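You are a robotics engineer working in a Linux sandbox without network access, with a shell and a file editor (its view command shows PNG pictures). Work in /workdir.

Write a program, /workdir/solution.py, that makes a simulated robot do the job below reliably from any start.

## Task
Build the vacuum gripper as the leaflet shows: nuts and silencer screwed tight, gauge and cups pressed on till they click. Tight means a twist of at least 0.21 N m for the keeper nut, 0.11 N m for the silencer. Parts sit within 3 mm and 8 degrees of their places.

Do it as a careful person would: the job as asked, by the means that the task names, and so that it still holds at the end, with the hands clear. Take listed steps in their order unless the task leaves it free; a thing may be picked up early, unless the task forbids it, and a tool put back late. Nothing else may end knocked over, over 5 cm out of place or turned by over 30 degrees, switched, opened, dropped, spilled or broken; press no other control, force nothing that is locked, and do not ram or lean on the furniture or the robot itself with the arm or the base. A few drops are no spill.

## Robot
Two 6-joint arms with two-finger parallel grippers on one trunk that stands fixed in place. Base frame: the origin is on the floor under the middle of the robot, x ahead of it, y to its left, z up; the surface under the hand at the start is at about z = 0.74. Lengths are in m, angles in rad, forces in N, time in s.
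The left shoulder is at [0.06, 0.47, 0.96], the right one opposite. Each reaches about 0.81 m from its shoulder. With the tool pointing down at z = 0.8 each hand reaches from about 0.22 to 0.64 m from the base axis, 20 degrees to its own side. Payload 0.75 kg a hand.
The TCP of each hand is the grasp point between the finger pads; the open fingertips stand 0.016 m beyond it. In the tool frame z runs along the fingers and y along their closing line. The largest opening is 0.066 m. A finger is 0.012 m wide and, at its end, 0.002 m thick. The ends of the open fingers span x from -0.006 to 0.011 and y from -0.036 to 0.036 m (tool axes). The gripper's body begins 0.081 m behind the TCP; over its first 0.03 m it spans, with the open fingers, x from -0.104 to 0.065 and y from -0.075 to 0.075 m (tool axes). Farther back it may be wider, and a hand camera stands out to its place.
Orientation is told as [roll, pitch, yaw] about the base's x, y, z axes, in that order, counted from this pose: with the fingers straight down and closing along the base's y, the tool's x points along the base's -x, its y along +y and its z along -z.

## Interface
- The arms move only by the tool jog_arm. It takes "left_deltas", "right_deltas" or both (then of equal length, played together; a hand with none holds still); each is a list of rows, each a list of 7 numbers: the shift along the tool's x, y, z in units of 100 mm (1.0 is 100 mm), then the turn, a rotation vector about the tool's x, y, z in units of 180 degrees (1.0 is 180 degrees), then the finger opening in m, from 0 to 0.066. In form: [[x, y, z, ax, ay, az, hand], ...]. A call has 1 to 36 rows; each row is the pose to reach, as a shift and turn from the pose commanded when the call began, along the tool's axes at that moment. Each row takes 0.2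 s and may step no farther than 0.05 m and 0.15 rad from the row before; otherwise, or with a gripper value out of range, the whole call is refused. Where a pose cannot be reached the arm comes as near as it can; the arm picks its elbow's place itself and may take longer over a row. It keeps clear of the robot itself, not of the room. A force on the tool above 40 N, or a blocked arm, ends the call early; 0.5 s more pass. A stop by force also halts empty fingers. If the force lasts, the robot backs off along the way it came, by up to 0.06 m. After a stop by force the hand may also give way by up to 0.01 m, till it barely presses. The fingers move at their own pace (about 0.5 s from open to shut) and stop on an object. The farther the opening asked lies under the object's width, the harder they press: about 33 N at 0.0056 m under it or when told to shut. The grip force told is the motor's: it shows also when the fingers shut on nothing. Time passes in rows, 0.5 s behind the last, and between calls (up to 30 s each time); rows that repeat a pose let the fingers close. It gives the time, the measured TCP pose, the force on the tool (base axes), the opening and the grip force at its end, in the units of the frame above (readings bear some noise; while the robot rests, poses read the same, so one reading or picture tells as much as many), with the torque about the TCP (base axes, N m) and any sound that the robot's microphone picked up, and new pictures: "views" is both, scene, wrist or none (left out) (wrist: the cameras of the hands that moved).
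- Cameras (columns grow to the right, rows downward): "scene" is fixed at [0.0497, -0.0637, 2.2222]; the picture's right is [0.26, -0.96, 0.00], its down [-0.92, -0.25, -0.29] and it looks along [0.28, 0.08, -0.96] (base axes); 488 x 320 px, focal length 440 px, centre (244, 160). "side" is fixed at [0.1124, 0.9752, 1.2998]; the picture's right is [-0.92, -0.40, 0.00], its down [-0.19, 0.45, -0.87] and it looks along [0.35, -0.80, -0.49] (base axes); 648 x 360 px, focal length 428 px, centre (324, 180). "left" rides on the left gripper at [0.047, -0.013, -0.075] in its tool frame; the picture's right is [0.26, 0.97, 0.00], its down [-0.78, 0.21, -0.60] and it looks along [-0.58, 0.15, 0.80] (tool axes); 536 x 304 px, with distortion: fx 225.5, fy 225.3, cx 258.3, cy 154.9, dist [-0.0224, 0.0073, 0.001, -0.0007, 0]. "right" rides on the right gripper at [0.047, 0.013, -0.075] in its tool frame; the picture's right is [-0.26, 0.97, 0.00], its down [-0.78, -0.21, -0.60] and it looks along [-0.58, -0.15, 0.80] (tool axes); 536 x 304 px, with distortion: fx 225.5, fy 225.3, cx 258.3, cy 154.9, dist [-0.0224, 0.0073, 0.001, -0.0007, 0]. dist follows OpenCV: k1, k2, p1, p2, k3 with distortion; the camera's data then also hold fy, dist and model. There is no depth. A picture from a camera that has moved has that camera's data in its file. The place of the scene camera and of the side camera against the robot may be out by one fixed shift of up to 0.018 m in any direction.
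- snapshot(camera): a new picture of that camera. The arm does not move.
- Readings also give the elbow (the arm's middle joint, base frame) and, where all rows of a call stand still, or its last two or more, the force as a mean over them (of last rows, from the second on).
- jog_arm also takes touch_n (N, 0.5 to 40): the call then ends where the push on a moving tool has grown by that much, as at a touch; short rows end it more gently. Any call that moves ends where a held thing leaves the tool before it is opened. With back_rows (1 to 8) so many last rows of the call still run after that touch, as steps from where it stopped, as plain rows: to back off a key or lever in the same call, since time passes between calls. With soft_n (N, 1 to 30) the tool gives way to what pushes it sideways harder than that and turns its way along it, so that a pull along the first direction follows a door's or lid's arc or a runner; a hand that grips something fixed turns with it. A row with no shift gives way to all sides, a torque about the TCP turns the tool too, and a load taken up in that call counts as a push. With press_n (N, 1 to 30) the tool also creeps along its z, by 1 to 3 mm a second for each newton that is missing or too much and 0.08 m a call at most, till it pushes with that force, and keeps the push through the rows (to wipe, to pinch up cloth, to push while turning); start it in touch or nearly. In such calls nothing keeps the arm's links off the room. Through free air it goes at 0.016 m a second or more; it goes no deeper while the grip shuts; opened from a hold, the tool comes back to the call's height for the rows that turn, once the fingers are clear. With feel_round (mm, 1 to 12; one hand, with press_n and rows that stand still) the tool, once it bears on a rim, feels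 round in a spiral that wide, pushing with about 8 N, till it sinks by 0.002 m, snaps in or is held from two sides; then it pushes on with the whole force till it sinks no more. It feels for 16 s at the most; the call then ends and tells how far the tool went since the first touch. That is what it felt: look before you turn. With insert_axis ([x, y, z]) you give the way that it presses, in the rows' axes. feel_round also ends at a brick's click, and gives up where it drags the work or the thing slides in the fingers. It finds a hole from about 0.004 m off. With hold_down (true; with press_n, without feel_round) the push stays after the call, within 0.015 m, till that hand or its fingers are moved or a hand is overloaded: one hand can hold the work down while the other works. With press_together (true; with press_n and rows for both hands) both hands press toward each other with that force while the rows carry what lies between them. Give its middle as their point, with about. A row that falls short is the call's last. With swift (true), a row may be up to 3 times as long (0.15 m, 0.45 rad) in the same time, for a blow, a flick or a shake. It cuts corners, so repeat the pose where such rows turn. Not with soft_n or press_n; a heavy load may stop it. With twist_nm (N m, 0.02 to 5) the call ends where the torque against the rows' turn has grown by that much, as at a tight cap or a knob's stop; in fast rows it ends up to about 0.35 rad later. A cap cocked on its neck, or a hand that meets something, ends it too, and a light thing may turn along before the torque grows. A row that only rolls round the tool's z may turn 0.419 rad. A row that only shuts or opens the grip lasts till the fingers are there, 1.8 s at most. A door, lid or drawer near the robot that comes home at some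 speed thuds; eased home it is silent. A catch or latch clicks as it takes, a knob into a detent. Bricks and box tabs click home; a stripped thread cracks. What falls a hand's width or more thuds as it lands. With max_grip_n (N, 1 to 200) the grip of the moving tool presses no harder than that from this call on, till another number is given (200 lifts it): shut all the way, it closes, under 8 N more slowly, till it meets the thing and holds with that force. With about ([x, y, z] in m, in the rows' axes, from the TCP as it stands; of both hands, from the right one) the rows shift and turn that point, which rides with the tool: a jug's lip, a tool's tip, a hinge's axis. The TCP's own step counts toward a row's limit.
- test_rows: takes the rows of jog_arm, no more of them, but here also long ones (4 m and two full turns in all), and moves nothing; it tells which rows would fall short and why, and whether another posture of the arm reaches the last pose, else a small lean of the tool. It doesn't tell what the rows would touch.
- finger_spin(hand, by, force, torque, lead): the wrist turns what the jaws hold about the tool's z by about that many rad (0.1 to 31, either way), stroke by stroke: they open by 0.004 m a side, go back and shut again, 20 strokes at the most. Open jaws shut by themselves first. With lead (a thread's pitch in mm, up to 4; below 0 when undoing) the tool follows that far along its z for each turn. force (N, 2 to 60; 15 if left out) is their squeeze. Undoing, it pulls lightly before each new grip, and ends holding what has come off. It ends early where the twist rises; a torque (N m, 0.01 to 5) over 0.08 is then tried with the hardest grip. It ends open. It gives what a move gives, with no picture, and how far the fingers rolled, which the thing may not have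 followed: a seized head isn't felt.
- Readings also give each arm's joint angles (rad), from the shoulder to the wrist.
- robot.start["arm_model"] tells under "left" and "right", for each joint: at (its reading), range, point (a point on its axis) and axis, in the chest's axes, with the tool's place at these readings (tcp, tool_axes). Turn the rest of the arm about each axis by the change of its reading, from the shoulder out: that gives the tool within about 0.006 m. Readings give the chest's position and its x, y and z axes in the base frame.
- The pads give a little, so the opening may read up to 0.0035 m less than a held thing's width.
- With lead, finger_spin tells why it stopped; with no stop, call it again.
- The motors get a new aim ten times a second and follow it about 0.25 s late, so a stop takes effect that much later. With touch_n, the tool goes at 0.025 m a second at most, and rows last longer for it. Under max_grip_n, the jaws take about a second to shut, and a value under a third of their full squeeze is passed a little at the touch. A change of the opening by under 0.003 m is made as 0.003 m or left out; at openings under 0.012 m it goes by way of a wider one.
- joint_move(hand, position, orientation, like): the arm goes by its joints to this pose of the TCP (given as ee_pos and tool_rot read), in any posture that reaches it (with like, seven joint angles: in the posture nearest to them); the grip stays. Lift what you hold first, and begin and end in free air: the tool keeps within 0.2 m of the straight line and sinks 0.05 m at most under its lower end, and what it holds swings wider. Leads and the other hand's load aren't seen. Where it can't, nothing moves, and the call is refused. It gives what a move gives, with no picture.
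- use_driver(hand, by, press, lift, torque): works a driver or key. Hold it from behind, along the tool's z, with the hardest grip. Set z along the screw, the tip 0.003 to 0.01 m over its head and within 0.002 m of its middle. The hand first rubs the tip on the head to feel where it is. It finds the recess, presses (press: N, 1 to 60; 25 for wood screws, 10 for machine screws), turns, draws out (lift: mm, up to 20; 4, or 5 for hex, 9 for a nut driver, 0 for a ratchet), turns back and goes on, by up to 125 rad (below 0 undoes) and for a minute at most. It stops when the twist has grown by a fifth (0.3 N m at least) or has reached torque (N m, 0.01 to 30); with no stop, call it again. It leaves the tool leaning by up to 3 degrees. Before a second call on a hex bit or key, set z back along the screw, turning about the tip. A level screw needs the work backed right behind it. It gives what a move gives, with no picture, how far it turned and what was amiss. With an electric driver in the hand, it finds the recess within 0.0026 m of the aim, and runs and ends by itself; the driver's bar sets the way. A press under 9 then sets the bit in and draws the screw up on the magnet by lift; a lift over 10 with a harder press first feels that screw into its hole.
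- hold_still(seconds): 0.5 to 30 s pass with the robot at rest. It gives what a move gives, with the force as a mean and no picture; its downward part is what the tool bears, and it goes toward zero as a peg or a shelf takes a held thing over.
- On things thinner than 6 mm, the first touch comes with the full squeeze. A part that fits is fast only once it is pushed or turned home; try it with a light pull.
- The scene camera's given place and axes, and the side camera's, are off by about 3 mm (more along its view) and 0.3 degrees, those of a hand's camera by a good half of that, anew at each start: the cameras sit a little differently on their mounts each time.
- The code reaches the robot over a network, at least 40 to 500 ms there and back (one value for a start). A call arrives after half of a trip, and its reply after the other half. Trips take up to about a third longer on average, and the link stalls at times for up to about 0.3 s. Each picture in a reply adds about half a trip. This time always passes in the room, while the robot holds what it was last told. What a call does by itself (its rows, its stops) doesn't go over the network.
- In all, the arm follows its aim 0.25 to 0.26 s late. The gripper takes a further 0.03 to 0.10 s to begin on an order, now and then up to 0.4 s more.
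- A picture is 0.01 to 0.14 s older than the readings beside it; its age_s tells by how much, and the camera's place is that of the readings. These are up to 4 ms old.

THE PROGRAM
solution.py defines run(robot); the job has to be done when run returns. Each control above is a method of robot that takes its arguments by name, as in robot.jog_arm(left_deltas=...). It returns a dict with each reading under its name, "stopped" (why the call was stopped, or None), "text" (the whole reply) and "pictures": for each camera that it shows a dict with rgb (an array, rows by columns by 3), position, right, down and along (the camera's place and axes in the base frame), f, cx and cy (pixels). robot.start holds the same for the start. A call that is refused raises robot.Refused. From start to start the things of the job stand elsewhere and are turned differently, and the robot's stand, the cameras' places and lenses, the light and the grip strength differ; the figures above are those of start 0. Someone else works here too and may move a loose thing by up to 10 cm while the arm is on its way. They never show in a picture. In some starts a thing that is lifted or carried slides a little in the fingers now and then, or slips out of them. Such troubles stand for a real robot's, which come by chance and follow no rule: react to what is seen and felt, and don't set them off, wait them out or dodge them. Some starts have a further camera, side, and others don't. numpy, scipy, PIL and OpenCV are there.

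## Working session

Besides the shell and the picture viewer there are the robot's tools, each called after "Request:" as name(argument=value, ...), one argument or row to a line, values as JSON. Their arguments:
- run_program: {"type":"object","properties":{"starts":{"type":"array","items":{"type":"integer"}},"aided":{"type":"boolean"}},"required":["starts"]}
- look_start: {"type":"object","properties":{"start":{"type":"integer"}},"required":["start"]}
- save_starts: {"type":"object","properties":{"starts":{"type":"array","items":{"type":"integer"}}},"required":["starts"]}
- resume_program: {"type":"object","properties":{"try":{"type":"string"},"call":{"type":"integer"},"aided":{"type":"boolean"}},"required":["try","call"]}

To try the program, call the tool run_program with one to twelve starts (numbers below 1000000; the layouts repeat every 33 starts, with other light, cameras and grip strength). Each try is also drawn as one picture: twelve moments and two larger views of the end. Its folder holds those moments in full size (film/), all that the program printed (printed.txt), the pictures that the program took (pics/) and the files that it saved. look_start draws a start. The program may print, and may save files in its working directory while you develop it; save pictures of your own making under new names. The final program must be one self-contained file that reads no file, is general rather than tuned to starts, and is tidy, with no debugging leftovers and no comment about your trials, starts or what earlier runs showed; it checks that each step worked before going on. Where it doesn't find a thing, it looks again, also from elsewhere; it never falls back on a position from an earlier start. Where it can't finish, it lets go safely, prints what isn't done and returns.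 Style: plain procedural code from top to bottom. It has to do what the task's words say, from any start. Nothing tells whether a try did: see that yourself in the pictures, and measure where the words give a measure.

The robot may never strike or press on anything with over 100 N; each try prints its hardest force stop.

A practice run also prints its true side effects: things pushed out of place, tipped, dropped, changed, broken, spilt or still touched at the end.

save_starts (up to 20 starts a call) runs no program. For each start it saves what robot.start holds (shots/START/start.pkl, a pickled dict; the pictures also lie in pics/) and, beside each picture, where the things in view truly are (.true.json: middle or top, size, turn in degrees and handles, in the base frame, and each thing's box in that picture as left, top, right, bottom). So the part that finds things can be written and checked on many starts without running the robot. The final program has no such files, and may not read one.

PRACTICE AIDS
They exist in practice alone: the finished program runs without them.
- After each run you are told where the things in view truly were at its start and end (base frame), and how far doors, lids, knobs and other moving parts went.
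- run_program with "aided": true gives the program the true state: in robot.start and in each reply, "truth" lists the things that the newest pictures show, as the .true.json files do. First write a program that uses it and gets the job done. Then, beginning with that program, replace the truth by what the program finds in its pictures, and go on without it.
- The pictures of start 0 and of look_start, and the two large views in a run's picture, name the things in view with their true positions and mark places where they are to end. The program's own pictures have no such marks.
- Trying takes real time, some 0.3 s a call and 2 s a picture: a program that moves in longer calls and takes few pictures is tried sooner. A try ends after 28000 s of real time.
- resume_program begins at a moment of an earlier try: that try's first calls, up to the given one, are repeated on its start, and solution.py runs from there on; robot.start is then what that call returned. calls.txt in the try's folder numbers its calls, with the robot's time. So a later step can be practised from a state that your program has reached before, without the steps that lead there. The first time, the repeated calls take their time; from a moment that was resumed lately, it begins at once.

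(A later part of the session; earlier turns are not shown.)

```bash
cd /workdir && cat src/c_edges.py src/ca_colour.py
```

```text
# ------------------------------------------------- fitting outlines to pictures

def make_view(name, picture):
    """A camera's picture freed of distortion, with its pinhole matrix."""
    K = np.array([[picture["f"], 0, picture["cx"]], [0, picture.get("fy", picture["f"]), picture["cy"]], [0, 0, 1]])
    rgb = np.ascontiguousarray(picture["rgb"])
    if picture.get("dist") is not None:
        u, v = cv2.initUndistortRectifyMap(K, np.array(picture["dist"], float), None, K, rgb.shape[1::-1], cv2.CV_32F)
        rgb = cv2.remap(rgb, u, v, cv2.INTER_CUBIC, borderMode=cv2.BORDER_REPLICATE)
    free = np.zeros(rgb.shape[:2], np.uint8)
    free[4:-4, 4:-4] = 1
    return {"name": name, "rgb": rgb.astype(np.float32), "K": K, "free": free, "T": camera_pose(picture)}


def pixels(view, points):
    """Where points given in the camera's frame lie in its picture."""
    K = view["K"]
    return points[..., :2] / np.maximum(points[..., 2:], 0.004) * [K[0, 0], K[1, 1]] + K[:2, 2]


def sample(image, uv):
    uv = np.asarray(uv, np.float32)
    flat = uv.reshape(-1, uv.shape[-2], 2)
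    values = cv2.remap(image, flat, None, cv2.INTER_LINEAR, borderMode=cv2.BORDER_REPLICATE)
    return values.reshape(uv.shape[:-1] + image.shape[2:])


def in_sight(view, points):
    h, w = view["free"].shape
    u, v = np.moveaxis(np.rint(pixels(view, points)), -1, 0)
    return (view["free"][v.clip(0, h - 1).astype(int), u.clip(0, w - 1).astype(int)] > 0) & (points[..., 2] > 0.03)


def mask_hull(view, points, margin):
    hull = cv2.convexHull(np.rint(pixels(view, points)).astype(np.int32))
    cv2.fillConvexPoly(view["free"], hull, 0)
    cv2.polylines(view["free"], [hull], True, 0, 2 * margin)


def behind(points, bodies):
    """Which of the points the bodies, (shape, pose) in the camera's frame, hide."""
    hidden = np.zeros(len(points), bool)
    for shape, T in bodies:
        if len(shape["slices"]) == 0:
            continue
        eye = inverse(T)[:3, 3]
        local = apply(inverse(T), points)
        z, half_x, half_y = shape["slices"].T
        rise = (eye[2] - local[:, 2])[:, None]
        s = (z - local[:, 2:]) / np.where(abs(rise) < 1e-6, 1e-6, rise)
        x = abs(local[:, :1] + s * (eye[0] - local[:, :1]))
        y = abs(local[:, 1:2] + s * (eye[1] - local[:, 1:2]))
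        inside = (x < half_x - 0.0004) & (y < half_y - 0.0004) if shape["square"] else np.hypot(x, y) < half_x - 0.0004
        hidden |= (inside & (s > 0) & (s < 1) & (abs(z - local[:, 2:]) > 0.0004)).any(1)
    return hidden


def shape_edges(shape, eye, step):
    """Rows of (point, direction, way out, contrast) along a shape's edges as seen from eye, in its own frame."""
    parts = [np.zeros((0, 10))]
    lines = list(shape["lines"])
    for z, r, contrast, below, above, marked in shape["rings"]:
        a = np.linspace(0, 2 * math.pi, max(12, int(2 * math.pi * r / step)), endpoint=False)
        c, s, o = np.cos(a), np.sin(a), np.zeros(len(a))
        seen = [n[0] * (eye[0] * c + eye[1] * s - r) + n[1] * (eye[2] - z) > 0 for n in (below, above)]
        shown = seen[0] | seen[1] if marked else seen[0] != seen[1]
        parts.append(np.column_stack([r * c, r * s, z + o, -s, c, o, c, s, o, contrast + o])[shown])
    for z0, r0, z1, r1, contrast in shape["walls"]:
        reach = (r0 + (r1 - r0) / (z1 - z0) * (eye[2] - z0)) / (math.hypot(eye[0], eye[1]) + 1e-9)
        for side in (-1, 1) if abs(reach) < 0.9 else ():
            out = about_z(math.atan2(eye[1], eye[0]) + side * math.acos(reach))[:, 0]
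            lines.append((r0 * out + z0 * UP, r1 * out + z1 * UP, out, contrast))
    for a, b, out, contrast in lines:
        a, b = np.asarray(a, float), np.asarray(b, float)
        n = min(40, max(1, int(np.linalg.norm(b - a) / step)))
        points = a + np.outer((np.arange(n) + 0.5) / n, b - a)
        parts.append(np.column_stack([points, np.tile([*unit(b - a), *out, contrast], (n, 1))]))
    return np.vstack(parts)


def visible_edges(view, model, T, others=()):
    """The model's edge points in sight, with the edges' normals in the picture and their contrasts."""
    bodies = [(shape, T @ local) for shape, local in model]
    rows = []
    for shape, B in bodies:
        edges = shape_edges(shape, inverse(B)[:3, 3], 2.5 * max(B[2, 3], 0.07) / view["K"][0, 0])
        R = B[:3, :3]
        rows.append(np.column_stack([apply(B, edges[:, :3]), edges[:, 3:6] @ R.T, edges[:, 6:9] @ R.T, edges[:, 9]]))
    rows = np.vstack(rows)
    rows = rows[in_sight(view, rows[:, :3])]
    rows = rows[~behind(rows[:, :3], bodies + list(others))]
    points = rows[:, :3]
    uv = pixels(view, points)
    normals = unit((pixels(view, points + 1e-4 * rows[:, 3:6]) - uv)[:, ::-1] * [1, -1])
    normals *= np.where(((pixels(view, points + 1e-4 * rows[:, 6:9]) - uv) * normals).sum(1) < 0, -1, 1)[:, None]
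    return points, normals, rows[:, 9]


def edge_strength(slope, level, contrast):
    """From 0 to 1: how clearly a colour slope is an edge (contrast 1: brighter outside, -1: darker, 0: either)."""
    size = np.where(contrast == 0, np.sqrt((slope ** 2).mean(-1)), np.maximum(0, contrast * slope.mean(-1)))
    size = (size / (1.0 + 0.018 * level)) ** 2
    return size / (1 + size)


def edge_maps(view):
    """Edge strengths for 12 directions of the normal, first for either contrast and then for brighter outside."""
    if "maps" not in view:
        smooth = cv2.GaussianBlur(view["rgb"], (0, 0), 0.9)
        dx, dy = cv2.Sobel(smooth, -1, 1, 0, scale=0.125), cv2.Sobel(smooth, -1, 0, 1, scale=0.125)
        floor = (1.5 + 0.027 * smooth.mean(2)) ** 2 + (dx * dx + dy * dy).mean(2)
        xx, xy, yy = (dx * dx).mean(2) / floor, (dx * dy).mean(2) / floor, (dy * dy).mean(2) / floor
        either, signed = [], []
        for k in range(12):
            c, s = math.cos(k * math.pi / 6), math.sin(k * math.pi / 6)
            either.append((c * c * xx + 2 * c * s * xy + s * s * yy) ** 2 * view["free"] if k < 6 else either[k - 6])
            signed.append(either[k] * (c * dx.mean(2) + s * dy.mean(2) > 0))
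        view["maps"] = {0: np.array(either + signed, np.float32)}
    return view["maps"]


def blurred_maps(view, blur):
    maps = edge_maps(view)
    if blur not in maps:
        kernel = np.ones((blur + 1 | 1, blur + 1 | 1), np.uint8)
        maps[blur] = np.array([cv2.GaussianBlur(cv2.dilate(m, kernel), (0, 0), blur / 2) for m in maps[0]])
    return maps[blur]


def pixel_jacobian(view, points, centre, spread):
    """How each point moves in the picture with each column of spread, a shift and a turn about centre."""
    motion = spread[None, :3] + np.cross(spread[3:].T[None], (points - centre)[:, None]).transpose(0, 2, 1)
    scale = np.array([view["K"][0, 0], view["K"][1, 1]])[None, :, None] / points[:, 2, None, None]
    return scale * (motion[:, :2] - (points[:, :2] / points[:, 2:])[:, :, None] * motion[:, 2:])


def rough_fits(view, model, T, spread, others, count):
    """Up to count likely offsets of the model from T, in units of spread's columns, by drawing ever closer lots."""
    points, normals, contrast = visible_edges(view, model, T, others)
    if len(points) < 8:
        return []
    rng = np.random.default_rng(1)
    pick = rng.permutation(len(points))[:160]
    points, normals, contrast = points[pick], normals[pick], contrast[pick]
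    way = np.rint(np.arctan2(normals[:, 1], normals[:, 0]) * 6 / math.pi + 6 * (contrast < 0)).astype(int) % 12
    layer = way + 12 * (contrast != 0)
    J = pixel_jacobian(view, points, T[:3, 3], spread)
    across = np.einsum("ni,nik->nk", normals, J)
    stiffness = across.T @ across / len(points)
    h, w = view["free"].shape
    lots = rng.normal(size=(2500, spread.shape[1])) * 1.3
    for blur in (4, 2, 0):
        twists = lots @ spread.T
        turned = np.einsum("mij,nj->mni", Rotation.from_rotvec(twists[:, 3:]).as_matrix(), points - T[:3, 3])
        uv = np.rint(pixels(view, turned + T[:3, 3] + twists[:, None, :3]))
        seen = blurred_maps(view, blur)[layer, uv[..., 1].clip(0, h - 1).astype(int), uv[..., 0].clip(0, w - 1).astype(int)]
        order = np.argsort(0.004 * (lots ** 2).sum(1) - seen.mean(1))
        best = []
        for lot in lots[order[:400]]:
            if len(best) < (12 if blur else count) and all((lot - b) @ stiffness @ (lot - b) > 3 + blur for b in best):
                best.append(lot)
        root = np.linalg.cholesky(np.linalg.inv(stiffness * len(lot) / (0.8 * blur + 0.1) ** 2 + 2 * np.eye(len(lot))))
        lots = np.repeat(best, 150, 0) + rng.normal(size=(150 * len(best), len(lot))) @ root.T
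    return best


def nearest_edges(view, uv, normals, contrast, reach):
    """For each point the distance along its normal to the likeliest edge, and that edge's strength."""
    steps = np.arange(-reach - 2, reach + 2.01, 0.5)
    line = uv[:, None] + steps[None, :, None] * normals[:, None]
    along = (normals[:, ::-1] * [1, -1])[:, None]
    profile = sum(sample(view["rgb"], line + k * along) for k in (-1.0, 0.0, 1.0)) / 3
    slope = (2 * (profile[:, 3:-1] - profile[:, 1:-3]) + profile[:, 4:] - profile[:, :-4]) / 4
    steps = steps[2:-2]
    size = np.where(contrast[:, None] == 0, np.sqrt((slope ** 2).mean(2)), contrast[:, None] * slope.mean(2))
    strength = edge_strength(slope, profile[:, 2:-2].mean(2), contrast[:, None])
    peak = np.zeros(size.shape, bool)
    peak[:, 1:-1] = (size[:, 1:-1] >= size[:, :-2]) & (size[:, 1:-1] > size[:, 2:])
    k = np.argmax(peak * strength * np.exp(-0.5 * (steps / (0.7 * reach)) ** 2), 1).clip(1, len(steps) - 2)
    i = np.arange(len(uv))
    a, b, c = size[i, k - 1], size[i, k], size[i, k + 1]
    return steps[k] + 0.25 * ((a - c) / np.minimum(a - 2 * b + c, -1e-6)).clip(-1, 1), strength[i, k] * peak[i, k]


def fine_fit(view, model, T, spread, others, lot):
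    """The model's pose that best joins the picture's edges with the expectation T, with measures of the fit."""
    for reach, slack in ((4, 2.0), (3, 1.2), (2, 0.7), (2, 0.5), (2, 0.5)):
        B = nudged(T, spread @ lot, T[:3, 3])
        points, normals, contrast = visible_edges(view, model, B, others)
        if len(points) < 8:
            return None
        offset, strength = nearest_edges(view, pixels(view, points), normals, contrast, reach)
        full = np.einsum("ni,nik->nk", normals, pixel_jacobian(view, points, B[:3, 3], np.eye(6)))
        J, step = full @ spread, np.zeros(len(lot))
        for _ in range(3):
            miss = offset - J @ step
            weight = strength ** 2 / (1 + (miss / (1.5 * slack)) ** 2) ** 2 / (2 * slack) ** 2
            H = (J.T * weight) @ J + np.eye(len(lot))
            step = np.linalg.solve(H, J.T @ (weight * offset) - lot)
        lot = lot + step
    met = strength * np.exp(-0.5 * (miss / 0.7) ** 2)
    return {"T": nudged(T, spread @ lot, T[:3, 3]), "match": met.mean(), "count": met.sum(), "surprise": lot @ lot,
            "information": (full.T * weight) @ full}


def fit(view, model, T, spread, others=(), tries=3):
    """The best fit of the model near its expected pose T in the camera's frame, or None."""
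    lots = [np.zeros(spread.shape[1])] + (rough_fits(view, model, T, spread, others, tries) if tries else [])
    fits = [f for f in (fine_fit(view, model, T, spread, others, lot) for lot in lots) if f]
    return max(fits, key=lambda f: f["count"] * f["match"] ** 0.5 - 0.3 * f["surprise"], default=None)
# ---------------------------------------------------- telling things by colour

def shades(view):
    """For each material, how likely each pixel shows it; grey takes in white, and any is all but the table."""
    if "shades" not in view:
        colours = view["rgb"][view["free"] > 0][::5]
        blue = colours[(colours[:, 2] > 1.3 * colours[:, 0] + 3) & (colours[:, 2] > colours[:, 1]) & (colours[:, 1] > colours[:, 0])]
        tables = world.setdefault("table colours", {})
        if len(blue) > 0.15 * len(colours) or view["name"] not in tables:
            tables[view["name"]] = np.median(blue if len(blue) else colours, 0)
        logs = np.log((cv2.GaussianBlur(view["rgb"], (0, 0), 0.5).clip(0) + 8) / (tables[view["name"]] + 8))
        features = logs[..., [0, 2, 1]] - logs[..., 1:2] * np.float32([1, 1, 0])
        maps = np.array([sum(np.exp(-0.5 * (((features - tint[:3]) / tint[3:]) ** 2).sum(2)) / tint[3:].prod()
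                             for tint in np.float32(tints)) for tints in MATERIALS.values()])
        maps /= maps.sum(0) + 1
        maps[SHADE["grey"]] += maps[SHADE["white"]]
        view["shades"] = np.concatenate([maps, 1 - maps[:1]]) * view["free"]
    return view["shades"]


def cover(view, points, materials=SHADE):
    """Takes these materials out of account where the picture shows a known body with these corners."""
    points = apply(inverse(view["T"]), points)
    if points[:, 2].max() > 0.02:
        mask, hull = np.zeros(view["free"].shape, np.uint8), cv2.convexHull(np.rint(pixels(view, points)).astype(np.int32))
        cv2.fillConvexPoly(mask, hull, 1)
        cv2.polylines(mask, [hull], True, 1, 3)
        for material in materials:
            shades(view)[SHADE[material]][mask > 0] = 0


def shade_at(view, material, uv):
    h, w = view["free"].shape
    return shades(view)[material, np.rint(uv[..., 1]).clip(0, h - 1).astype(int), np.rint(uv[..., 0]).clip(0, w - 1).astype(int)]


def colour_fit(view, kind, T, reach=0.0):
    """The best place within reach of T for a thing by the colours on it and around it, as (score, pose)."""
    B, paint = inverse(view["T"]) @ T, kind["paint"]
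    points = apply(B, paint[:, :3])
    weight = np.maximum(0, -(paint[:, 3:6] @ B[:3, :3].T * unit(points)).sum(1))
    points, materials, weight = points[weight > 0], paint[weight > 0, 6].astype(int), weight[weight > 0]
    hull = cv2.convexHull(pixels(view, apply(B, kind["corners"])).astype(np.float32))[:, 0]
    sides = np.roll(hull, -1, 0) - hull
    around = hull + sides / 2 + 1.7 * unit(sides[:, ::-1] * [1, -1])
    around = np.vstack([around - sides / 3, around, around + sides / 3])
    lengths = np.tile(np.linalg.norm(sides, axis=1), 3)
    steps = np.linspace(-reach, reach, 9 if reach else 1)
    shifts = np.array([(x, y, 0) for x in steps for y in steps])
    centre = points.mean(0) if len(points) else B[:3, 3]
    moves = (pixels(view, centre + shifts @ view["T"][:3, :3]) - pixels(view, centre))[:, None]
    inside = shade_at(view, materials, pixels(view, points) + moves) @ weight / (weight.sum() + 1e-9)
    outside = shade_at(view, int(paint[-1, 6]), around + moves) @ lengths / (lengths.sum() + 1e-9)
    score = inside - 0.6 * outside
    best = np.argmax(score - 2 * np.linalg.norm(shifts, axis=1))
    return score[best], shifted(T, shifts[best])


def floor_under(points):
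    """The height of the table or the plate under each point."""
    if "plate" not in world:
        return np.full(points.shape[:-1], TABLE)
    local = abs(apply(inverse(world["plate"]), points))
    return np.where((local[..., 0] < 0.062) & (local[..., 1] < 0.145), world["plate"][2, 3], TABLE)


def inset(points):
    """How far each point lies inside the table's outline."""
    corners = world["table"]
    inward = unit((np.roll(corners, -1, 0) - corners)[:, ::-1] * [-1, 1])
    return (points[..., :2] @ inward.T - (corners * inward).sum(1)).min(-1)


def level_grid(centre, radius):
    steps = np.arange(-radius, radius, 0.003)
    x, y = np.meshgrid(centre[0] + steps, centre[1] + steps)
    return np.stack([x, y, np.full(x.shape, TABLE)], -1)


def from_above(view, material, points):
    return shade_at(view, material, pixels(view, apply(inverse(view["T"]), points)))


def seek(view, kind, centre, radius, count):
    """Likely poses of a thing around centre, best first, as (score, pose): at up to count places, the best few for each."""
    grid = level_grid(centre, radius)
    grid[..., 2] = floor_under(grid)
    size, height = np.linalg.norm(kind["corners"][:, :2], axis=1).max(), kind["corners"][:, 2].max()
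    materials = set(kind["paint"][:, 6].astype(int))
    seen = np.max([from_above(view, material, grid + 0.7 * height * UP) for material in materials], 0) * (inset(grid) > 0.008)
    if kind["round"]:
        strips = cv2.morphologyEx(cv2.dilate(seen, np.ones((3, 3))), cv2.MORPH_OPEN, np.ones((41, 1)), borderValue=0)
        seen = np.maximum(seen - 1.5 * strips, 0)
    blur = (0.6 if kind["round"] else 0.4) * size / 0.003
    blob = cv2.GaussianBlur(seen, (0, 0), blur) - 0.7 * cv2.GaussianBlur(seen, (0, 0), 2.5 * blur)
    peaks = (blob == cv2.dilate(blob, np.ones((5, 5)))) & (blob > 0.04) & (inset(grid) > 0.012)
    poses = []
    for point in grid[peaks][np.argsort(-blob[peaks])[:count]]:
        fits = sorted((colour_fit(view, kind, shifted(rest, point), 0.006 + 0.2 * size) for rest in kind["rests"]), key=lambda f: -f[0])
        standing = [f for f in fits[3:] if abs(f[1][2, 2]) > 0.99 and kind["round"]]
        poses += [colour_fit(view, kind, T, 0.002 + 0.03 * size) for _, T in fits[:3] + standing]
    poses = [(score, T) for score, T in poses if inset(apply(T, height / 2 * UP)) > 0.008]
    return sorted(poses, key=lambda f: -f[0] - 0.2 * upright(f[1]))
```

```bash
cd /workdir && cat src/d_motion.py src/e_calibrate.py
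```

```text
# ------------------------------------------------------------------- moving

def note_reply(reply):
    for arm in world["arms"]:
        arm["q"] = np.array(reply[arm["name"] + "_joint angles"])[JOINTS]
        arm["opening"] = reply[arm["name"] + "_opening"]
    world["reply"] = reply  # dev
    world["heard"] += str(reply.get("heard", ""))
    return reply


def take_picture(camera):
    reply = world["robot"].snapshot(camera=camera)
    world["heard"] += str(reply.get("heard", ""))
    return make_view(camera, reply["pictures"][camera])


def send(arm, commands, **options):
    """Commands the joints through these angles, one row each or more where a step is too long."""
    poses, last = [], arm["command"]
    for command in commands:
        shift, angle = apart(forward(arm, last), forward(arm, command))
        n = int(max(shift / 0.046, angle / 0.148)) + 1
        poses += [last + (command - last) * (k + 1) / n for k in range(n)]
        last = command
    for first in range(0, len(poses), 36):
        origin = inverse(forward(arm, arm["command"]))
        steps = [origin @ forward(arm, q) for q in poses[first:first + 36]]
        rows = [[*map(float, 10 * D[:3, 3]), *map(float, turn_vector(D[:3, :3]) / math.pi), arm["grip"]] for D in steps]
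        reply = note_reply(world["robot"].jog_arm(**{arm["name"] + "_deltas": rows}, **options))
        arm["command"] = poses[first:first + 36][-1]
        if reply["stopped"]:
            say("STOP", reply["stopped"])  # dev
            arm["way"] = np.zeros(6)
            anchor(arm)
        if arm["held"] and (arm["opening"] < arm["hold"] - 0.004 or "left the tool" in (reply["stopped"] or "")):
            raise Trouble("the %s slipped" % arm["held"]["kind"]["name"])
        if reply["stopped"]:
            break
    return reply


def anchor(arm):
    """Sets the command held for the arm by its readings; the hand must be free."""
    arm["command"] = arm["q"] - lag(arm["q"], arm["way"])


def send_freely(arm, commands):
    """Sends commands on which the hand is to meet nothing, and goes on where it was stopped by an open finger coming off a part."""
    way, reply = arm["way"], send(arm, commands)
    if "left the tool" in (reply["stopped"] or ""):
        arm["way"] = way
        reply = send(arm, commands[np.linalg.norm(np.array(commands) - arm["command"], axis=1).argmin():])
    anchor(arm)
    if reply["stopped"]:
        raise Trouble("the %s arm met something" % arm["name"])
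    return reply


def follow(arm, path, free=True, wait=0, push=0.0, **options):
    """After wait rows, takes the true joint angles along the path, leading each joint by its friction and bearing down by push (N)."""
    commands, mark = [arm["command"]] * wait, arm["q"]
    for q in np.array(path) - arm["offsets"]:
        moving = abs(q - mark) > 0.0012
        arm["way"] = np.where(moving, np.sign(q - mark), arm["way"])
        mark = np.where(moving, q, mark)
        commands.append(mark - lag(q, arm["way"]) - push * jacobian(arm, q)[2] / STIFFNESS)
    return send_freely(arm, commands) if free else send(arm, commands, **options)


def paced(arm, corners, speed):
    """Rows along a line of joint angles at speed (m/s), easing in and out."""
    fine = np.vstack([np.linspace(a, b, 12)[1:] for a, b in zip(corners, corners[1:])])
    fine = np.vstack([corners[0], fine])
    poses = [forward(arm, q) for q in fine]
    steps = [max(d / (0.2 * speed), a / min(0.12, 0.8 * speed)) for d, a in map(apart, poses, poses[1:])]
    along = np.concatenate([[0], np.cumsum(steps) + 1e-9 * np.arange(1, len(fine))])
    n = math.ceil(along[-1] + 1)
    pace = np.minimum(np.minimum(np.arange(n) + 1, n - np.arange(n) - 0.4) / 2, 1)
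    marks = np.cumsum(pace) / pace.sum() * along[-1]
    return np.column_stack([np.interp(marks, along, column) for column in fine.T])


def move(arm, corners, speed=0.18):
    return follow(arm, paced(arm, [arm["q"] + arm["offsets"], *corners], speed))


def slide(arm, shift, tip, speed=0.03, rest=0, free=True):
    """Shifts the point tip of the tool with no commanded turn, allowing for the play that friction gives each joint."""
    q, command, way = arm["q"] + arm["offsets"], arm["command"], arm["way"]
    origin, aim, play = apply(forward(arm, q), tip), forward(arm, command), 0.9 * friction(q)
    n = int(np.linalg.norm(shift) / (0.2 * speed)) + 1
    sent, commands = np.zeros(3), []
    for k in range(n):
        goal, best = origin + np.asarray(shift) * (k + 1) / n, None
        for _ in range(25):
            trial = solve(arm, shifted(aim, sent))
            if trial is None:
                break
            change = trial - command + sag(trial) - sag(command)
            taken = np.clip(way + change / play, -1, 1)
            moved = q + change - (taken - way) * play
            miss = goal - apply(forward(arm, moved), tip)
            if best is None or np.linalg.norm(miss) < best[0]:
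                best = np.linalg.norm(miss), sent, trial, taken, moved
            if best[0] < 0.00005:
                break
            sent = sent + 0.7 * miss
        if best:
            _, sent, command, way, q = best
        commands.append(command)
    arm["way"] = way
    return (send_freely if free else send)(arm, commands + commands[-1:] * rest)


def bear(arm, poses, force):
    """Commands the tool through these poses with a downward push of force (N) on top."""
    commands, last = [], arm["q"] + arm["offsets"]
    for T in poses:
        q = solve(arm, T)
        if q is not None:
            arm["way"], last = np.where(abs(q - last) > 1e-9, np.clip((q - last) / 0.001, -1, 1), arm["way"]), q
            commands.append(q - arm["offsets"] - lag(q, arm["way"]) - force * jacobian(arm, q, apply(T, GRIP))[2] / STIFFNESS)
    return send(arm, commands or [arm["command"]])


def set_grip(arm, opening, rows=1):
    arm["grip"] = float(np.clip(opening, 0, OPEN))
    return send(arm, [arm["command"]] * rows)
# ------------------------------- the hands' cameras, and the arms' true places

ARM_DOUBT = np.array([0.02, 0.01, 0.015, 0.055, 0.022, 0.02] + [0.0017] * 3 + [0.0035] * 3)
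DOUBT = np.concatenate([[0.012, 0.012, 0.001, 0.005], ARM_DOUBT, ARM_DOUBT])


def spread_about(centre, pivot, shift, angle):
    """Six ways in which a body at centre may be off: by shifts, and by turns about pivot."""
    spread = np.diag([shift] * 3 + [angle] * 3).astype(float)
    spread[:3, 3:] = np.cross(np.eye(3) * angle, centre - pivot).T
    return spread


def spread_in(R, shifts, turns):
    """Ways in which a body may be off along and about the axes R."""
    spread = np.zeros((6, 6))
    spread[:3, :3], spread[3:, 3:] = R * shifts, R * turns
    return spread[:, np.concatenate([shifts, turns]) > 0]


def square_root(covariance):
    values, vectors = np.linalg.eigh(covariance)
    return vectors * np.sqrt(np.maximum(values, 1e-14))


def look(arm):
    """A picture of the hand's camera with the fingers masked, and the camera's true pose."""
    view = take_picture(arm["name"])
    for side in (-1, 1):
        for points in (BLADE, KNUCKLE):
            mask_hull(view, apply(inverse(arm["mount"]), (points + [0, arm["opening"] / 2, 0]) * [1, side, 1]), 3)
    view.update(T=hand_pose(arm) @ arm["mount"], q=arm["q"].copy(), arm=arm)
    return view


def expectation(arm, q, body):
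    """A body's pose in the hand's camera, and how it moves with the arm's twelve errors."""
    tool, axes, points = chain(arm, q + arm["offsets"])
    camera = tool @ arm["mount"]
    back, centre = camera[:3, :3].T, body[:3, 3]
    shifts = np.vstack([np.cross(axes, centre - points), tool[:3, :3].T, np.cross(tool[:3, :3].T, centre - camera[:3, 3])])
    turns = np.vstack([axes, np.zeros((3, 3)), tool[:3, :3].T])
    J = np.zeros((6, len(DOUBT)))
    J[:, arm["slot"]] = -np.vstack([back @ shifts.T, back @ turns.T])
    return inverse(camera) @ body, J, back


def plate_expectation(arm, q):
    T, J, back = expectation(arm, q, world["plate"])
    J[:3, :3], J[3:, 3] = back, back[:, 2]
    return T, J, spread_about(T[:3, 3], np.zeros(3), 0.0004, 0.0016)


def calibrate():
    """Solves for the plate's place, the joints' offsets and the cameras' mounts from all sightings of the plate."""
    for _ in range(3):
        H, g = np.diag(DOUBT ** -2.0), -world["errors"] / DOUBT ** 2
        for arm, q, found in world["sightings"]:
            T, J, noise = plate_expectation(arm, q)
            miss = np.concatenate([found["T"][:3, 3] - T[:3, 3], turn_vector(found["T"][:3, :3] @ T[:3, :3].T)])
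            W = found["information"] @ np.linalg.inv(np.eye(6) + noise @ noise.T @ found["information"])
            if found.setdefault("rounds", 0) > 1:
                W = W / (1 + miss @ W @ miss / 20)
            found["rounds"] += 1
            H, g = H + J.T @ W @ J, g + J.T @ W @ miss
        world["errors"] = errors = world["errors"] + np.linalg.solve(H, g)
        world["plate"] = shifted(world["plate guess"] @ pose(np.zeros(3), about_z(errors[3])), errors[:3])
        for arm in world["arms"]:
            own = errors[arm["slot"]]
            arm["offsets"], arm["mount"] = own[:6], nudged(arm["given mount"], own[6:], arm["given mount"][:3, 3])
    world["doubt"] = np.linalg.inv(H)


def fit_plate(view, others=(), tries=2):
    """Fits the plate with what is built on it to a hand's picture; None where it is not seen."""
    T, J, noise = plate_expectation(view["arm"], view["q"])
    spread = square_root(2 * J @ world["doubt"] @ J.T + 2 * noise @ noise.T)
    found = fit(view, world["built"], T, spread, others, tries)
    seen = found and found["match"] > 0.5 and found["count"] > 20 and found["surprise"] < 25
    if not seen and view["arm"].get("learnt"):
        say("  plate", fs(found))  # dev
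        more = spread_in(view["T"][:3, :3].T, [0.004, 0.004, 0.002], [0.01, 0.01, 0.025])
        found = fit(view, world["built"], T, square_root(spread @ spread.T + more @ more.T), others, 4)
        seen = found and found["match"] > 0.55 and found["count"] > 40
    return found if seen else None


def sight_plate(view, others=(), tries=2):
    """Fits the plate to a hand's picture, learns from it, and sets the camera's pose by it."""
    found = fit_plate(view, others, tries)
    if found:
        world["sightings"].append((view["arm"], view["q"], found))
        calibrate()
        view["T"] = world["plate"] @ inverse(found["T"])
    return found
```

```bash
cd /workdir && cat src/f_plan.py
```

```text
# ------------------------------------------------------ keeping the hand clear

GRIP = np.array([0.0025, 0.0, 0.007])
TRAVEL = 0.92
PARK = np.array([-1.2, -0.45, 2.0, 0.0, 1.59, 0.0])
LEANS = np.radians(np.arange(0, 46, 5))


def box_skin(x0, x1, y0, y1, z0, z1):
    """Points about 11 mm apart on a box's sides and front, given in mm."""
    axes = [np.linspace(a, b, int(abs(b - a) / 11) + 2) for a, b in ((x0, x1), (y0, y1), (z0, z1))]
    x, y, z = (grid.ravel() for grid in np.meshgrid(*axes))
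    return np.column_stack([x, y, z])[(x == x0) | (x == x1) | (y == y0) | (y == y1) | (z == z1)] / 1000


def finger_skin():
    rings = []
    for z in range(16, -76, -9):
        low, high = np.interp(-z, [-16, 40, 75], [-3, -18, -25]), np.interp(-z, [-16, 40, 60], [8, 24, 34])
        rings.append(box_skin(low, high, 0, np.interp(-z, [-16, 40, 60], [3, 20, 32]), z, z + 1e-3))
    skin = np.vstack(rings)
    return np.unique(skin.round(4), axis=0)


FINGER = finger_skin()
BODY = np.vstack([box_skin(-30, 30, -75, 75, -111, -81), box_skin(-104, -30, -26, 26, -125, -81),
                  box_skin(30, 59, -28, 28, -81, -69), box_skin(30, 65, -28, 28, -105, -81), box_skin(-35, 35, -40, 40, -170, -111)])


def hand_skin(opening):
    finger = FINGER + [0, opening / 2, 0]
    return np.vstack([finger, finger * [1, -1, 1], BODY])


def block(T, half_x, half_y, radius, top):
    """An upright box with rounded corners: its middle, the way it is turned, its half sizes and its top."""
    return [T[0, 3], T[1, 3], *unit(T[:2, 0]), half_x, half_y, radius, top]


def part_blocks(part):
    T, kind, doubt = part["T"], part["kind"], 0.0 if part["built"] else 0.001 if part["seen"] else 0.003
    if upright(T):
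        return [block(T, 0, half, radius + doubt, T[2, 3] + top) for half, radius, top in kind["steps"]]
    middle, (half, radius, _) = apply(T, UP * kind["height"] / 2), kind["steps"][0]
    return [block(pose(middle), 0, 0, math.hypot(half + radius, kind["height"] / 2) + doubt, middle[2] + radius)]


def fixed_blocks():
    """The table, the plate with its fittings, and the furniture."""
    plate, top = world["plate"], world["plate"][2, 3]
    rows = [block(plate, 2, 2, 0, TABLE - 0.002), block(plate, 0.062, 0.145, 0, top), block(plate, 0.081, 0.167, 0, TABLE + 0.032),
            block(plate @ at_mm(0, -118), 0, 0, 0.0125, top + 0.0055), block(plate @ at_mm(0, 118), 0, 0, 0.008, top + 0.013)]
    return rows + [block(plate @ at_mm(x, y), 0, 0, 0.005, top + 0.021) for x, y in STUDS] + world["furniture"]


def blocks(skip=None):
    """All that the hand has to keep clear of, but for the part skip."""
    parts = [part for part in world["parts"] if part is not skip and part["T"] is not None]
    return np.array(fixed_blocks() + [row for part in parts for row in part_blocks(part)])


def gaps(points, rows):
    """Each point's distance from each block."""
    x, y, c, s, half_x, half_y, radius, top = rows.T
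    dx, dy = points[:, :1] - x, points[:, 1:2] - y
    u, v = abs(c * dx + s * dy) - half_x, abs(c * dy - s * dx) - half_y
    side = np.hypot(np.maximum(u, 0), np.maximum(v, 0)) + np.minimum(np.maximum(u, v), 0) - radius
    over = points[:, 2:] - top
    return np.hypot(np.maximum(side, 0), np.maximum(over, 0)) + np.minimum(np.maximum(side, over), 0)


def clearance(T, skin, rows):
    """The least distance of the points skin, carried by T, from the blocks; fingertips may come close to what is under them."""
    points = apply(T, skin)
    rows = rows[gaps(T[None, :3, 3], rows)[0] < 0.24]
    low = points[:, 2] < rows[:, 7].max(initial=0) + 0.05
    if not low.any():
        return 0.05
    leave = 0.008 * np.outer(skin[low, 2] > -0.012, rows[:, 7] < T[2, 3] - 0.008)
    return min(0.05, (gaps(points[low], rows) + leave).min())


def strain(arm, T):
    """How awkward the posture is that gives the tool's pose T; infinite where it is out of bounds."""
    q = solve(arm, T)
    if q is None or not (q[1] - arm["offsets"][1] < 1.228 and 0.48 < q[2] < 2.8
                         and abs(q[3]) < 1.4 and 0.2 < q[4] < 2.1 and abs(q[5]) < 2.7):
        return math.inf
    edge = max(0.0, 0.62 - q[2], q[1] - 1.13, 0.32 - q[4])
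    return 2 * max(0.0, 1.0 - q[2]) + 12 * edge + 0.4 * q[3] ** 2 + 0.05 * q[5] ** 2 + max(0.0, 0.6 - q[4])


def bearing(arm, point):
    return math.atan2(point[1] - arm["shoulder"][1], point[0] - arm["shoulder"][0])


def tip_drop(lean):
    """How far the fingertips reach below the point of grip, with a little to spare."""
    return 0.009 * math.cos(lean) + 0.0075 * abs(math.sin(lean)) + 0.001


def grip_at(point, lean):
    R = hand_axes(math.pi / 2, lean)
    return inverse(pose(point - R @ GRIP, R))


def grips_of(kind):
    """The ways in which the hand can hold an upright part, as (cost, the part's pose in the tool's frame)."""
    return [(lean ** 2 - 25 * along, grip_at([0, along, max(kind["hold"], tip_drop(lean))], lean))
            for along in ((0.0,) if kind["round"] else (0.0, -0.02, -0.038)) for lean in LEANS]


def fetch_grips(kind):
    """Grips that will do only to fetch a part from a tight place: by its very top, or with the hand leaning back."""
    tops = [(cost + lean ** 2, grip_at([0, 0, min(kind["height"], 0.04) + over], lean)) for cost, over in ((1.0, 0.001), (3.0, 0.004))
            for lean in np.radians([*range(0, 35, 5), *np.arange(35, 56, 2.5)])]
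    backs = [(1.0 + lean ** 2, grip_at([0, 0, max(kind["hold"], tip_drop(lean))], -lean)) for lean in LEANS[2:8]]
    return tops + backs if kind["round"] else []


def side_grips(kind):
    """The ways in which the hand can hold a part that lies, or that it is to lay down or turn over: across it, or by its ends."""
    if not kind["round"]:
        return grips_of(kind)
    grips, hold = [], min(kind["hold"], kind["height"] - 0.005)
    for lean in np.radians([35, 40, 45, 50, 55, 70, 90, 110, 125, 130, 135, 140, 145, 160, 180]):
        over = max(0.0, tip_drop(lean - math.pi / 2) - kind["width"] / 2)
        along = min(hold, kind["height"] - tip_drop(math.pi - lean)) if lean > 2 else hold
        along = kind["height"] / 2 if kind["even"] and abs(math.cos(lean)) < 0.5 else along
        grips += [(0.0, grip_at([0, -side * over, along], side * lean)) for side in (1, -1)]
    endwise = inverse(pose(kind["height"] / 2 * UP, np.eye(3)[:, [2, 0, 1]]))
    return grips + [(1.0, grip_at([0, 0, max(0.0, tip_drop(lean) - kind["width"] / 2)], lean) @ endwise)
                    for lean in np.radians(np.arange(-50, 51, 10))]


def by_its_ends(grip):
    return abs(grip[1, 2]) > 0.7


def span(kind, grip):
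    """How wide a part is between the fingers."""
    return kind["height"] if by_its_ends(grip) else kind["width"]


def alike(arm, kind, T):
    """The frames that give the same part as T does, with their x level."""
    if not kind["round"]:
        return [T, T @ pose(np.zeros(3), about_z(math.pi))]
    if abs(T[2, 2]) > 0.95:
        stand = np.eye(3) if T[2, 2] > 0 else DOWN
        return [pose(T[:3, 3], about_z(bearing(arm, T[:3, 3]) + a) @ stand) for a in np.radians(np.arange(-270, 90, 10))]
    x = unit(np.cross(UP, T[:3, 2]))
    frames = [pose(T[:3, 3], np.column_stack([s * x, np.cross(T[:3, 2], s * x), T[:3, 2]])) for s in (1, -1)]
    return frames + [frame @ pose(kind["height"] * UP, DOWN) for frame in frames if kind["even"]]


def stance_cost(arm, T, skin, rows, rise):
    """The cost of bringing the hand down by rise to T."""
    cost = max(strain(arm, T), strain(arm, shifted(T, rise * UP)))
    gap = clearance(T, skin, rows) + world["leeway"] if cost < math.inf else 0
    return cost + (0.008 / gap) ** 2 if gap > 0.002 else math.inf


def stances(arm, kind, T, grips, margin, rows, wanted=None, rise=0.05):
    """For each grip that can hold a part at T, by its number, the least cost and the part's frame that goes with it."""
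    frames, best = alike(arm, kind, T), {}
    if np.linalg.norm(T[:2, 3] - arm["shoulder"][:2]) > 0.8:
        return best
    for number in range(len(grips)) if wanted is None else wanted:
        grip = grips[number][1]
        skin, tools = hand_skin(min(OPEN, span(kind, grip) + margin)), [frame @ inverse(grip) for frame in frames]
        for least, k in sorted((strain(arm, tool), k) for k, tool in enumerate(tools) if tool[2, 2] < -0.5):
            if least + 0.1 < best.get(number, (math.inf,))[0]:
                cost = stance_cost(arm, tools[k], skin, rows, rise)
                if cost < best.get(number, (math.inf,))[0]:
                    best[number] = cost, frames[k]
    return best


def best_carry(arm, grips, gets, puts):
    """The cheapest way to take a part by one of gets and set it down by one of puts."""
    carries = [{"cost": grips[n][0] + gets[n][0] + puts[n][0], "arm": arm, "grip": grips[n][1], "from": gets[n][1], "to": puts[n][1]}
               for n in gets if n in puts]
    return min(carries, key=lambda carry: carry["cost"], default={"cost": math.inf})


def cheapest(plans):
    return min((plan for plan in plans if plan["cost"] < math.inf), key=lambda plan: plan["cost"], default=None)


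def free_spots(part, arms, count):
    """Places on the table, well apart, where the part can stand free and these arms reach it."""
    x, y = np.meshgrid(np.arange(0.22, 0.68, 0.02), np.arange(-0.5, 0.51, 0.02))
    points = np.column_stack([x.ravel(), y.ravel(), np.full(x.size, TABLE + 0.003)])
    half, radius, _ = part["kind"]["steps"].max(0)
    rows, spots = blocks(part)[1:], []
    far = np.max([np.linalg.norm(points[:, :2] - arm["shoulder"][:2], axis=1) for arm in arms], 0)
    for yaw in np.radians([0, 25, -25, 50, -50, 90] if half else [0]):
        way = half * about_z(yaw)[:, 1]
        room = np.min([np.minimum(gaps(points + s * way, rows).min(1), inset(points + s * way) + 0.005)
                       for s in np.linspace(-1, 1, 7 if half else 1)], 0) - radius
        cost = 0.04 / np.maximum(room, 1e-4) + 25 * np.maximum(0, far - 0.57) + 2 * abs(far - 0.45)
        spots += [(cost[k], pose(points[k] - 0.003 * UP, about_z(yaw))) for k in np.flatnonzero((room > 0.012) & (far < 0.75))]
    chosen = []
    for _, T in sorted(spots, key=lambda spot: spot[0]):
        if len(chosen) < count and all(np.linalg.norm(T[:3, 3] - S[:3, 3]) > 0.045 or abs(T[1, 0] - S[1, 0]) > 0.1 for S in chosen):
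            chosen.append(T)
    return chosen


def arc_of(arm, kind, seat, grip, rows):
    """The widest turn that the hand can give a part on its seat with this grip, and the part's frame where it begins."""
    skin, frames = hand_skin(kind["width"] + 0.016), alike(arm, kind, seat)[::-1]
    best, run = (0.0, None), 0
    for k, frame in enumerate(frames):
        tool = frame @ inverse(grip)
        q = solve(arm, tool)
        free = strain(arm, tool) < math.inf and q[2] > 0.66 and q[4] > 0.45 and solve(arm, shifted(tool, 0.05 * UP)) is not None
        run = run + 1 if free and clearance(tool, skin, rows) > 0.005 else 0
        if run > 2 and (run - 1) * math.radians(10) > best[0]:
            best = (run - 1) * math.radians(10), frames[k + 1 - run]
    return min(best[0], 3.8), best[1]


def seat_stances(arm, kind, seat, grips, rows):
    """As stances, for a part that is brought to its seat; one with a thread needs room to turn."""
    if kind["joint"] != "thread":
        return stances(arm, kind, seat, grips, 0.008, rows, rise=kind["entry"] + 0.025)
    arcs = [arc_of(arm, kind, seat, grip, rows) for _, grip in grips]
    return {number: (1.0 / arc, frame) for number, (arc, frame) in enumerate(arcs) if arc}


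def least_cost(grips, options):
    return min((cost + grips[n][0] for n, (cost, _) in options.items()), default=math.inf)


def plan_part(loose, seat):
    """Of these upright parts, the one that is best brought to seat, and its first carry: to the seat, or to a place on the way."""
    kind, arms = loose[0]["kind"], world["arms"]
    grips, plans = grips_of(kind) + fetch_grips(kind), []
    puts = [seat_stances(arm, kind, seat, grips_of(kind), blocks(loose[0] if len(loose) == 1 else None)) for arm in arms]
    gets = [[stances(arm, kind, part["T"], grips, 0.02, blocks(part)) for arm in arms] for part in loose]
    for part, own in zip(loose, gets):
        plans += [dict(best_carry(arm, grips, get, put), part=part, final=True) for arm, get, put in zip(arms, own, puts)]
    if min(plan["cost"] for plan in plans) > 3.0:
        pairs = [(least_cost(grips, get) + least_cost(grips, put), k, i, j)
                 for k, own in enumerate(gets) for i, get in enumerate(own) for j, put in enumerate(puts)]
        for cost, k, i, j in sorted(pairs)[:2]:
            part, rows = loose[k], blocks(loose[k])
            for spot in free_spots(part, [arms[i], arms[j]], 8 if kind["round"] else 24) if cost < math.inf else ():
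                second = best_carry(arms[j], grips, stances(arms[j], kind, spot, grips, 0.02, rows, puts[j]), puts[j])
                if second["cost"] < math.inf:
                    first = best_carry(arms[i], grips, gets[k][i], stances(arms[i], kind, spot, grips, 0.012, rows, gets[k][i]))
                    plans.append(dict(first, cost=first["cost"] + second["cost"] + 1.0, part=part, final=False))
    return cheapest(plans)


def reach_cost(kind, T, rows):
    """The cost of the easiest way to take an upright part."""
    grips = grips_of(kind) + fetch_grips(kind)
    return min(least_cost(grips, stances(arm, kind, T, grips, 0.02, rows)) for arm in world["arms"])


def plan_aside(part, later):
    """A carry that takes an upright part to a free place, where it is within easy reach also past the blocks later."""
    kind, rows = part["kind"], blocks(part)
    grips, plans = grips_of(kind) + fetch_grips(kind), []
    for arm in world["arms"]:
        gets = stances(arm, kind, part["T"], grips, 0.02, rows)
        for spot in free_spots(part, [arm], 6) if gets else ():
            carry = best_carry(arm, grips, gets, stances(arm, kind, spot, grips, 0.012, rows, gets))
            if np.linalg.norm((spot - part["T"])[:2, 3]) > 0.05 and carry["cost"] < math.inf:
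                plans.append(dict(carry, cost=carry["cost"] + reach_cost(kind, spot, np.vstack([rows, later])), part=part, final=False))
    return cheapest(plans)


def plan_nearer(part):
    """A short carry toward a shoulder, for an upright part at the edge of reach."""
    kind, rows = part["kind"], blocks(part)
    grips, plans = grips_of(kind) + fetch_grips(kind), []
    for arm in world["arms"]:
        gets = stances(arm, kind, part["T"], grips, 0.02, rows)
        steps = [d * about_z(bearing(arm, part["T"][:3, 3]) + a)[:, 0] for d in (0.03, 0.06, 0.1) for a in (-0.6, 0, 0.6)]
        for spot in [shifted(part["T"], -step) for step in steps] if gets else ():
            if gaps(apply(spot, kind["corners"]), rows[1:]).min() > 0.01 and inset(spot[:3, 3]) > 0.03:
                carry = best_carry(arm, grips, gets, stances(arm, kind, spot, grips, 0.012, rows, gets))
                plans.append(dict(carry, cost=carry["cost"] + 2 * reach_cost(kind, spot, rows), part=part, final=False))
    return cheapest(plans)


def towed(T, shift):
    """The poses of a bar that is drawn by shift at the hole in its +y end, while the rest of it trails."""
    hook, along, poses = apply(T, HOLE), T[:3, 1], []
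    for _ in range(12):
        hook, along = hook + shift / 12, unit(0.114 * along + shift / 12)
        poses.append(pose(hook - HOLE[1] * along, about_z(math.atan2(-along[0], along[1]))))
    return poses


def plan_towing(part):
    """A way to draw a bar that the hand cannot grip to where it can, with the shut fingers hooked in one of its holes."""
    kind, rows, skin, tows = part["kind"], blocks(part), hand_skin(0.0), []
    spine = np.linspace([0, -0.075, 0.005], [0, 0.075, 0.005], 7)
    grips = [(lean ** 2, grip_at([0, -0.004 * math.sin(lean), tip_drop(lean) + 0.002], lean)) for lean in (*LEANS[:8], *-LEANS[2:6])]
    shifts = [d * about_z(a)[:, 0] for d in (0.05, 0.09, 0.14) for a in np.radians(np.arange(0, 360, 22.5))]
    least = min(0.03, gaps(apply(part["T"], spine), rows[1:]).min() - 0.002)
    for T in alike(None, kind, part["T"]):
        for arm in world["arms"]:
            hooks = stances(arm, {"round": True, "width": 0.0}, pose(apply(T, HOLE)), grips, 0.0, rows)
            tools = [(grips[n][0] + cost, frame @ inverse(grips[n][1])) for n, (cost, frame) in hooks.items()]
            for shift in shifts if hooks else ():
                way = towed(T, shift)
                if gaps(np.vstack([apply(B, spine) for B in way]), rows[1:]).min() <= least or inset(apply(way[-1], spine)).min() <= 0:
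                    continue
                costs = [cost + max(stance_cost(arm, shifted(tool, s * shift), skin, rows, 0.03) for s in (0.33, 0.67, 1))
                         for cost, tool in tools]
                if min(costs) < math.inf:
                    tows.append({"cost": min(costs) + 2 * reach_cost(kind, way[-1], rows) + 10 * np.linalg.norm(shift), "arm": arm,
                                 "part": part, "grip": inverse(tools[np.argmin(costs)][1]) @ T, "from": T, "to": way[-1], "tow": shift})
    return cheapest(tows)


def plan_clearing(part):
    """A carry that takes away one of the loose things that stand close round a part."""
    others = [other for other in world["parts"]
              if other is not part and not other["built"] and other["T"] is not None and upright(other["T"])]
    near = sorted((gaps(middle_of(part)[None], np.array(part_blocks(other))).min(), k) for k, other in enumerate(others))
    return next(filter(None, (plan_aside(others[k], part_blocks(part)) for gap, k in near if gap < 0.1)), None)


def plan_ahead():
    """A carry that fetches a part from behind the plate, where what is to be built would bar the way to it."""
    later, fixed = [], fixed_blocks()
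    for name, places in STEPS:
        kind = KINDS[name]
        for x, y in places:
            later += part_blocks({"kind": kind, "T": world["plate"] @ at_mm(x, y, kind["seat"]), "built": True})
        for part in loose_parts(kind):
            if part["T"] is None or not upright(part["T"]) or np.linalg.norm(part.get("judged", UP) - part["T"][:3, 3]) < 0.008:
                continue
            if 0 < gaps(part["T"][None, :3, 3], np.array(fixed[1:2]))[0, 0] < 0.16:
                cost = reach_cost(kind, part["T"], np.array(fixed + later))
                carry = plan_aside(part, later) if cost > 3.5 and cost > reach_cost(kind, part["T"], np.array(fixed)) + 1 else None
                if carry:
                    return carry
            part["judged"] = part["T"][:3, 3].copy()
    return None


def plan_righting(part):
    """A carry that stands a fallen part up, or else lays it down so that the next carry can, or at least brings it to a free place."""
    kind, rows = part["kind"], blocks(part)
    grips, plans = side_grips(kind), []
    lying = [rest for rest in kind["rests"] if abs(rest[2, 2]) < 0.15][:18]
    middle = middle_of(part)
    same = [nudged(part["T"], np.array([*-middle[:2], -floor_under(middle), 0, 0, a]), middle) for a in np.arange(0, 6.2, 0.785)]
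    for arm in world["arms"]:
        gets = stances(arm, kind, part["T"], grips, 0.016, rows)
        for spot in free_spots(part, [arm], 4) if gets else ():
            puts = stances(arm, kind, spot, grips, 0.012, rows)
            plans.append(best_carry(arm, grips, gets, puts))
            for T in [shifted(rest, spot[:3, 3]) for rest in lying + same] if plans[-1]["cost"] > 5 else ():
                between = stances(arm, kind, T, grips, 0.016, rows)
                first, second = best_carry(arm, grips, gets, between), best_carry(arm, grips, between, puts)
                far = np.linalg.norm((T - part["T"])[:2, 3]) > 0.06
                plans.append(dict(first, cost=first["cost"] + min(second["cost"], 20.0 if far else math.inf) + 2.0))
    return cheapest([dict(plan, part=part, final=False) for plan in plans])


def raised(arm, T, height, back=0.0):
    """Joint angles for T lifted to height, drawn toward the shoulder by back, or by more where reach asks for it."""
    inward = unit((arm["shoulder"] - T[:3, 3]) * [1, 1, 0])
    for draw in np.arange(back, back + 0.1, 0.005):
        q = solve(arm, shifted(T, draw * inward + UP * max(0.0, height - T[2, 3])))
        if q is not None and q[2] > 0.46:
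            return q
    return solve(arm, T)


def travel(arm, goal):
    """Up from where the hand is, across clear of everything, and down to the joint angles goal."""
    if goal is None:
        raise Trouble("a place is out of reach")
    here, there, rows = hand_pose(arm), forward(arm, goal), blocks(arm["held"])
    skin = hand_skin(max(arm["grip"], arm["opening"]))[::2]
    if arm["held"]:
        kind = arm["held"]["kind"]
        skin = np.vstack([skin, apply(arm["in hand"], np.vstack([kind["corners"][::2], kind["paint"][::4, :3]]))])
    wanted = min([0.025] + [clearance(forward(arm, raised(arm, T, TRAVEL)), skin, rows) - 0.002 for T in (here, there)])
    routes = []
    for above, back in ((-0.05, 0), (0, 0), (0, 0.05), (0.04, 0.05), (0.04, 0.12), (0.09, 0.2)):
        height, level = TRAVEL + above, TRAVEL + min(above, 0)
        corners = [raised(arm, here, level), raised(arm, here, height, back), raised(arm, there, height, back), raised(arm, there, level)]
        way = np.vstack([np.linspace(a, b, int(abs(a - b).max() / 0.05) + 2) for a, b in zip(corners, corners[1:])])
        routes.append((min(clearance(forward(arm, q), skin, rows) for q in way) - 0.008 * (height < TRAVEL), level, corners))
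        if routes[-1][0] > wanted:
            break
    _, level, corners = max(routes, key=lambda route: route[0])
    rising = [raised(arm, here, z) for z in np.arange(here[2, 3] + 0.025, level, 0.025)]
    sinking = [raised(arm, there, z) for z in np.arange(there[2, 3] + 0.025, level, 0.025)]
    return move(arm, rising + corners + sinking[::-1] + [goal])


def parked(arm):
    return abs(arm["q"] + arm["offsets"] - PARK).max() < 0.2


def make_way(arm=None):
    """Parks all arms but this one."""
    for other in world["arms"]:
        if other is not arm and not parked(other):
            travel(other, PARK)
```

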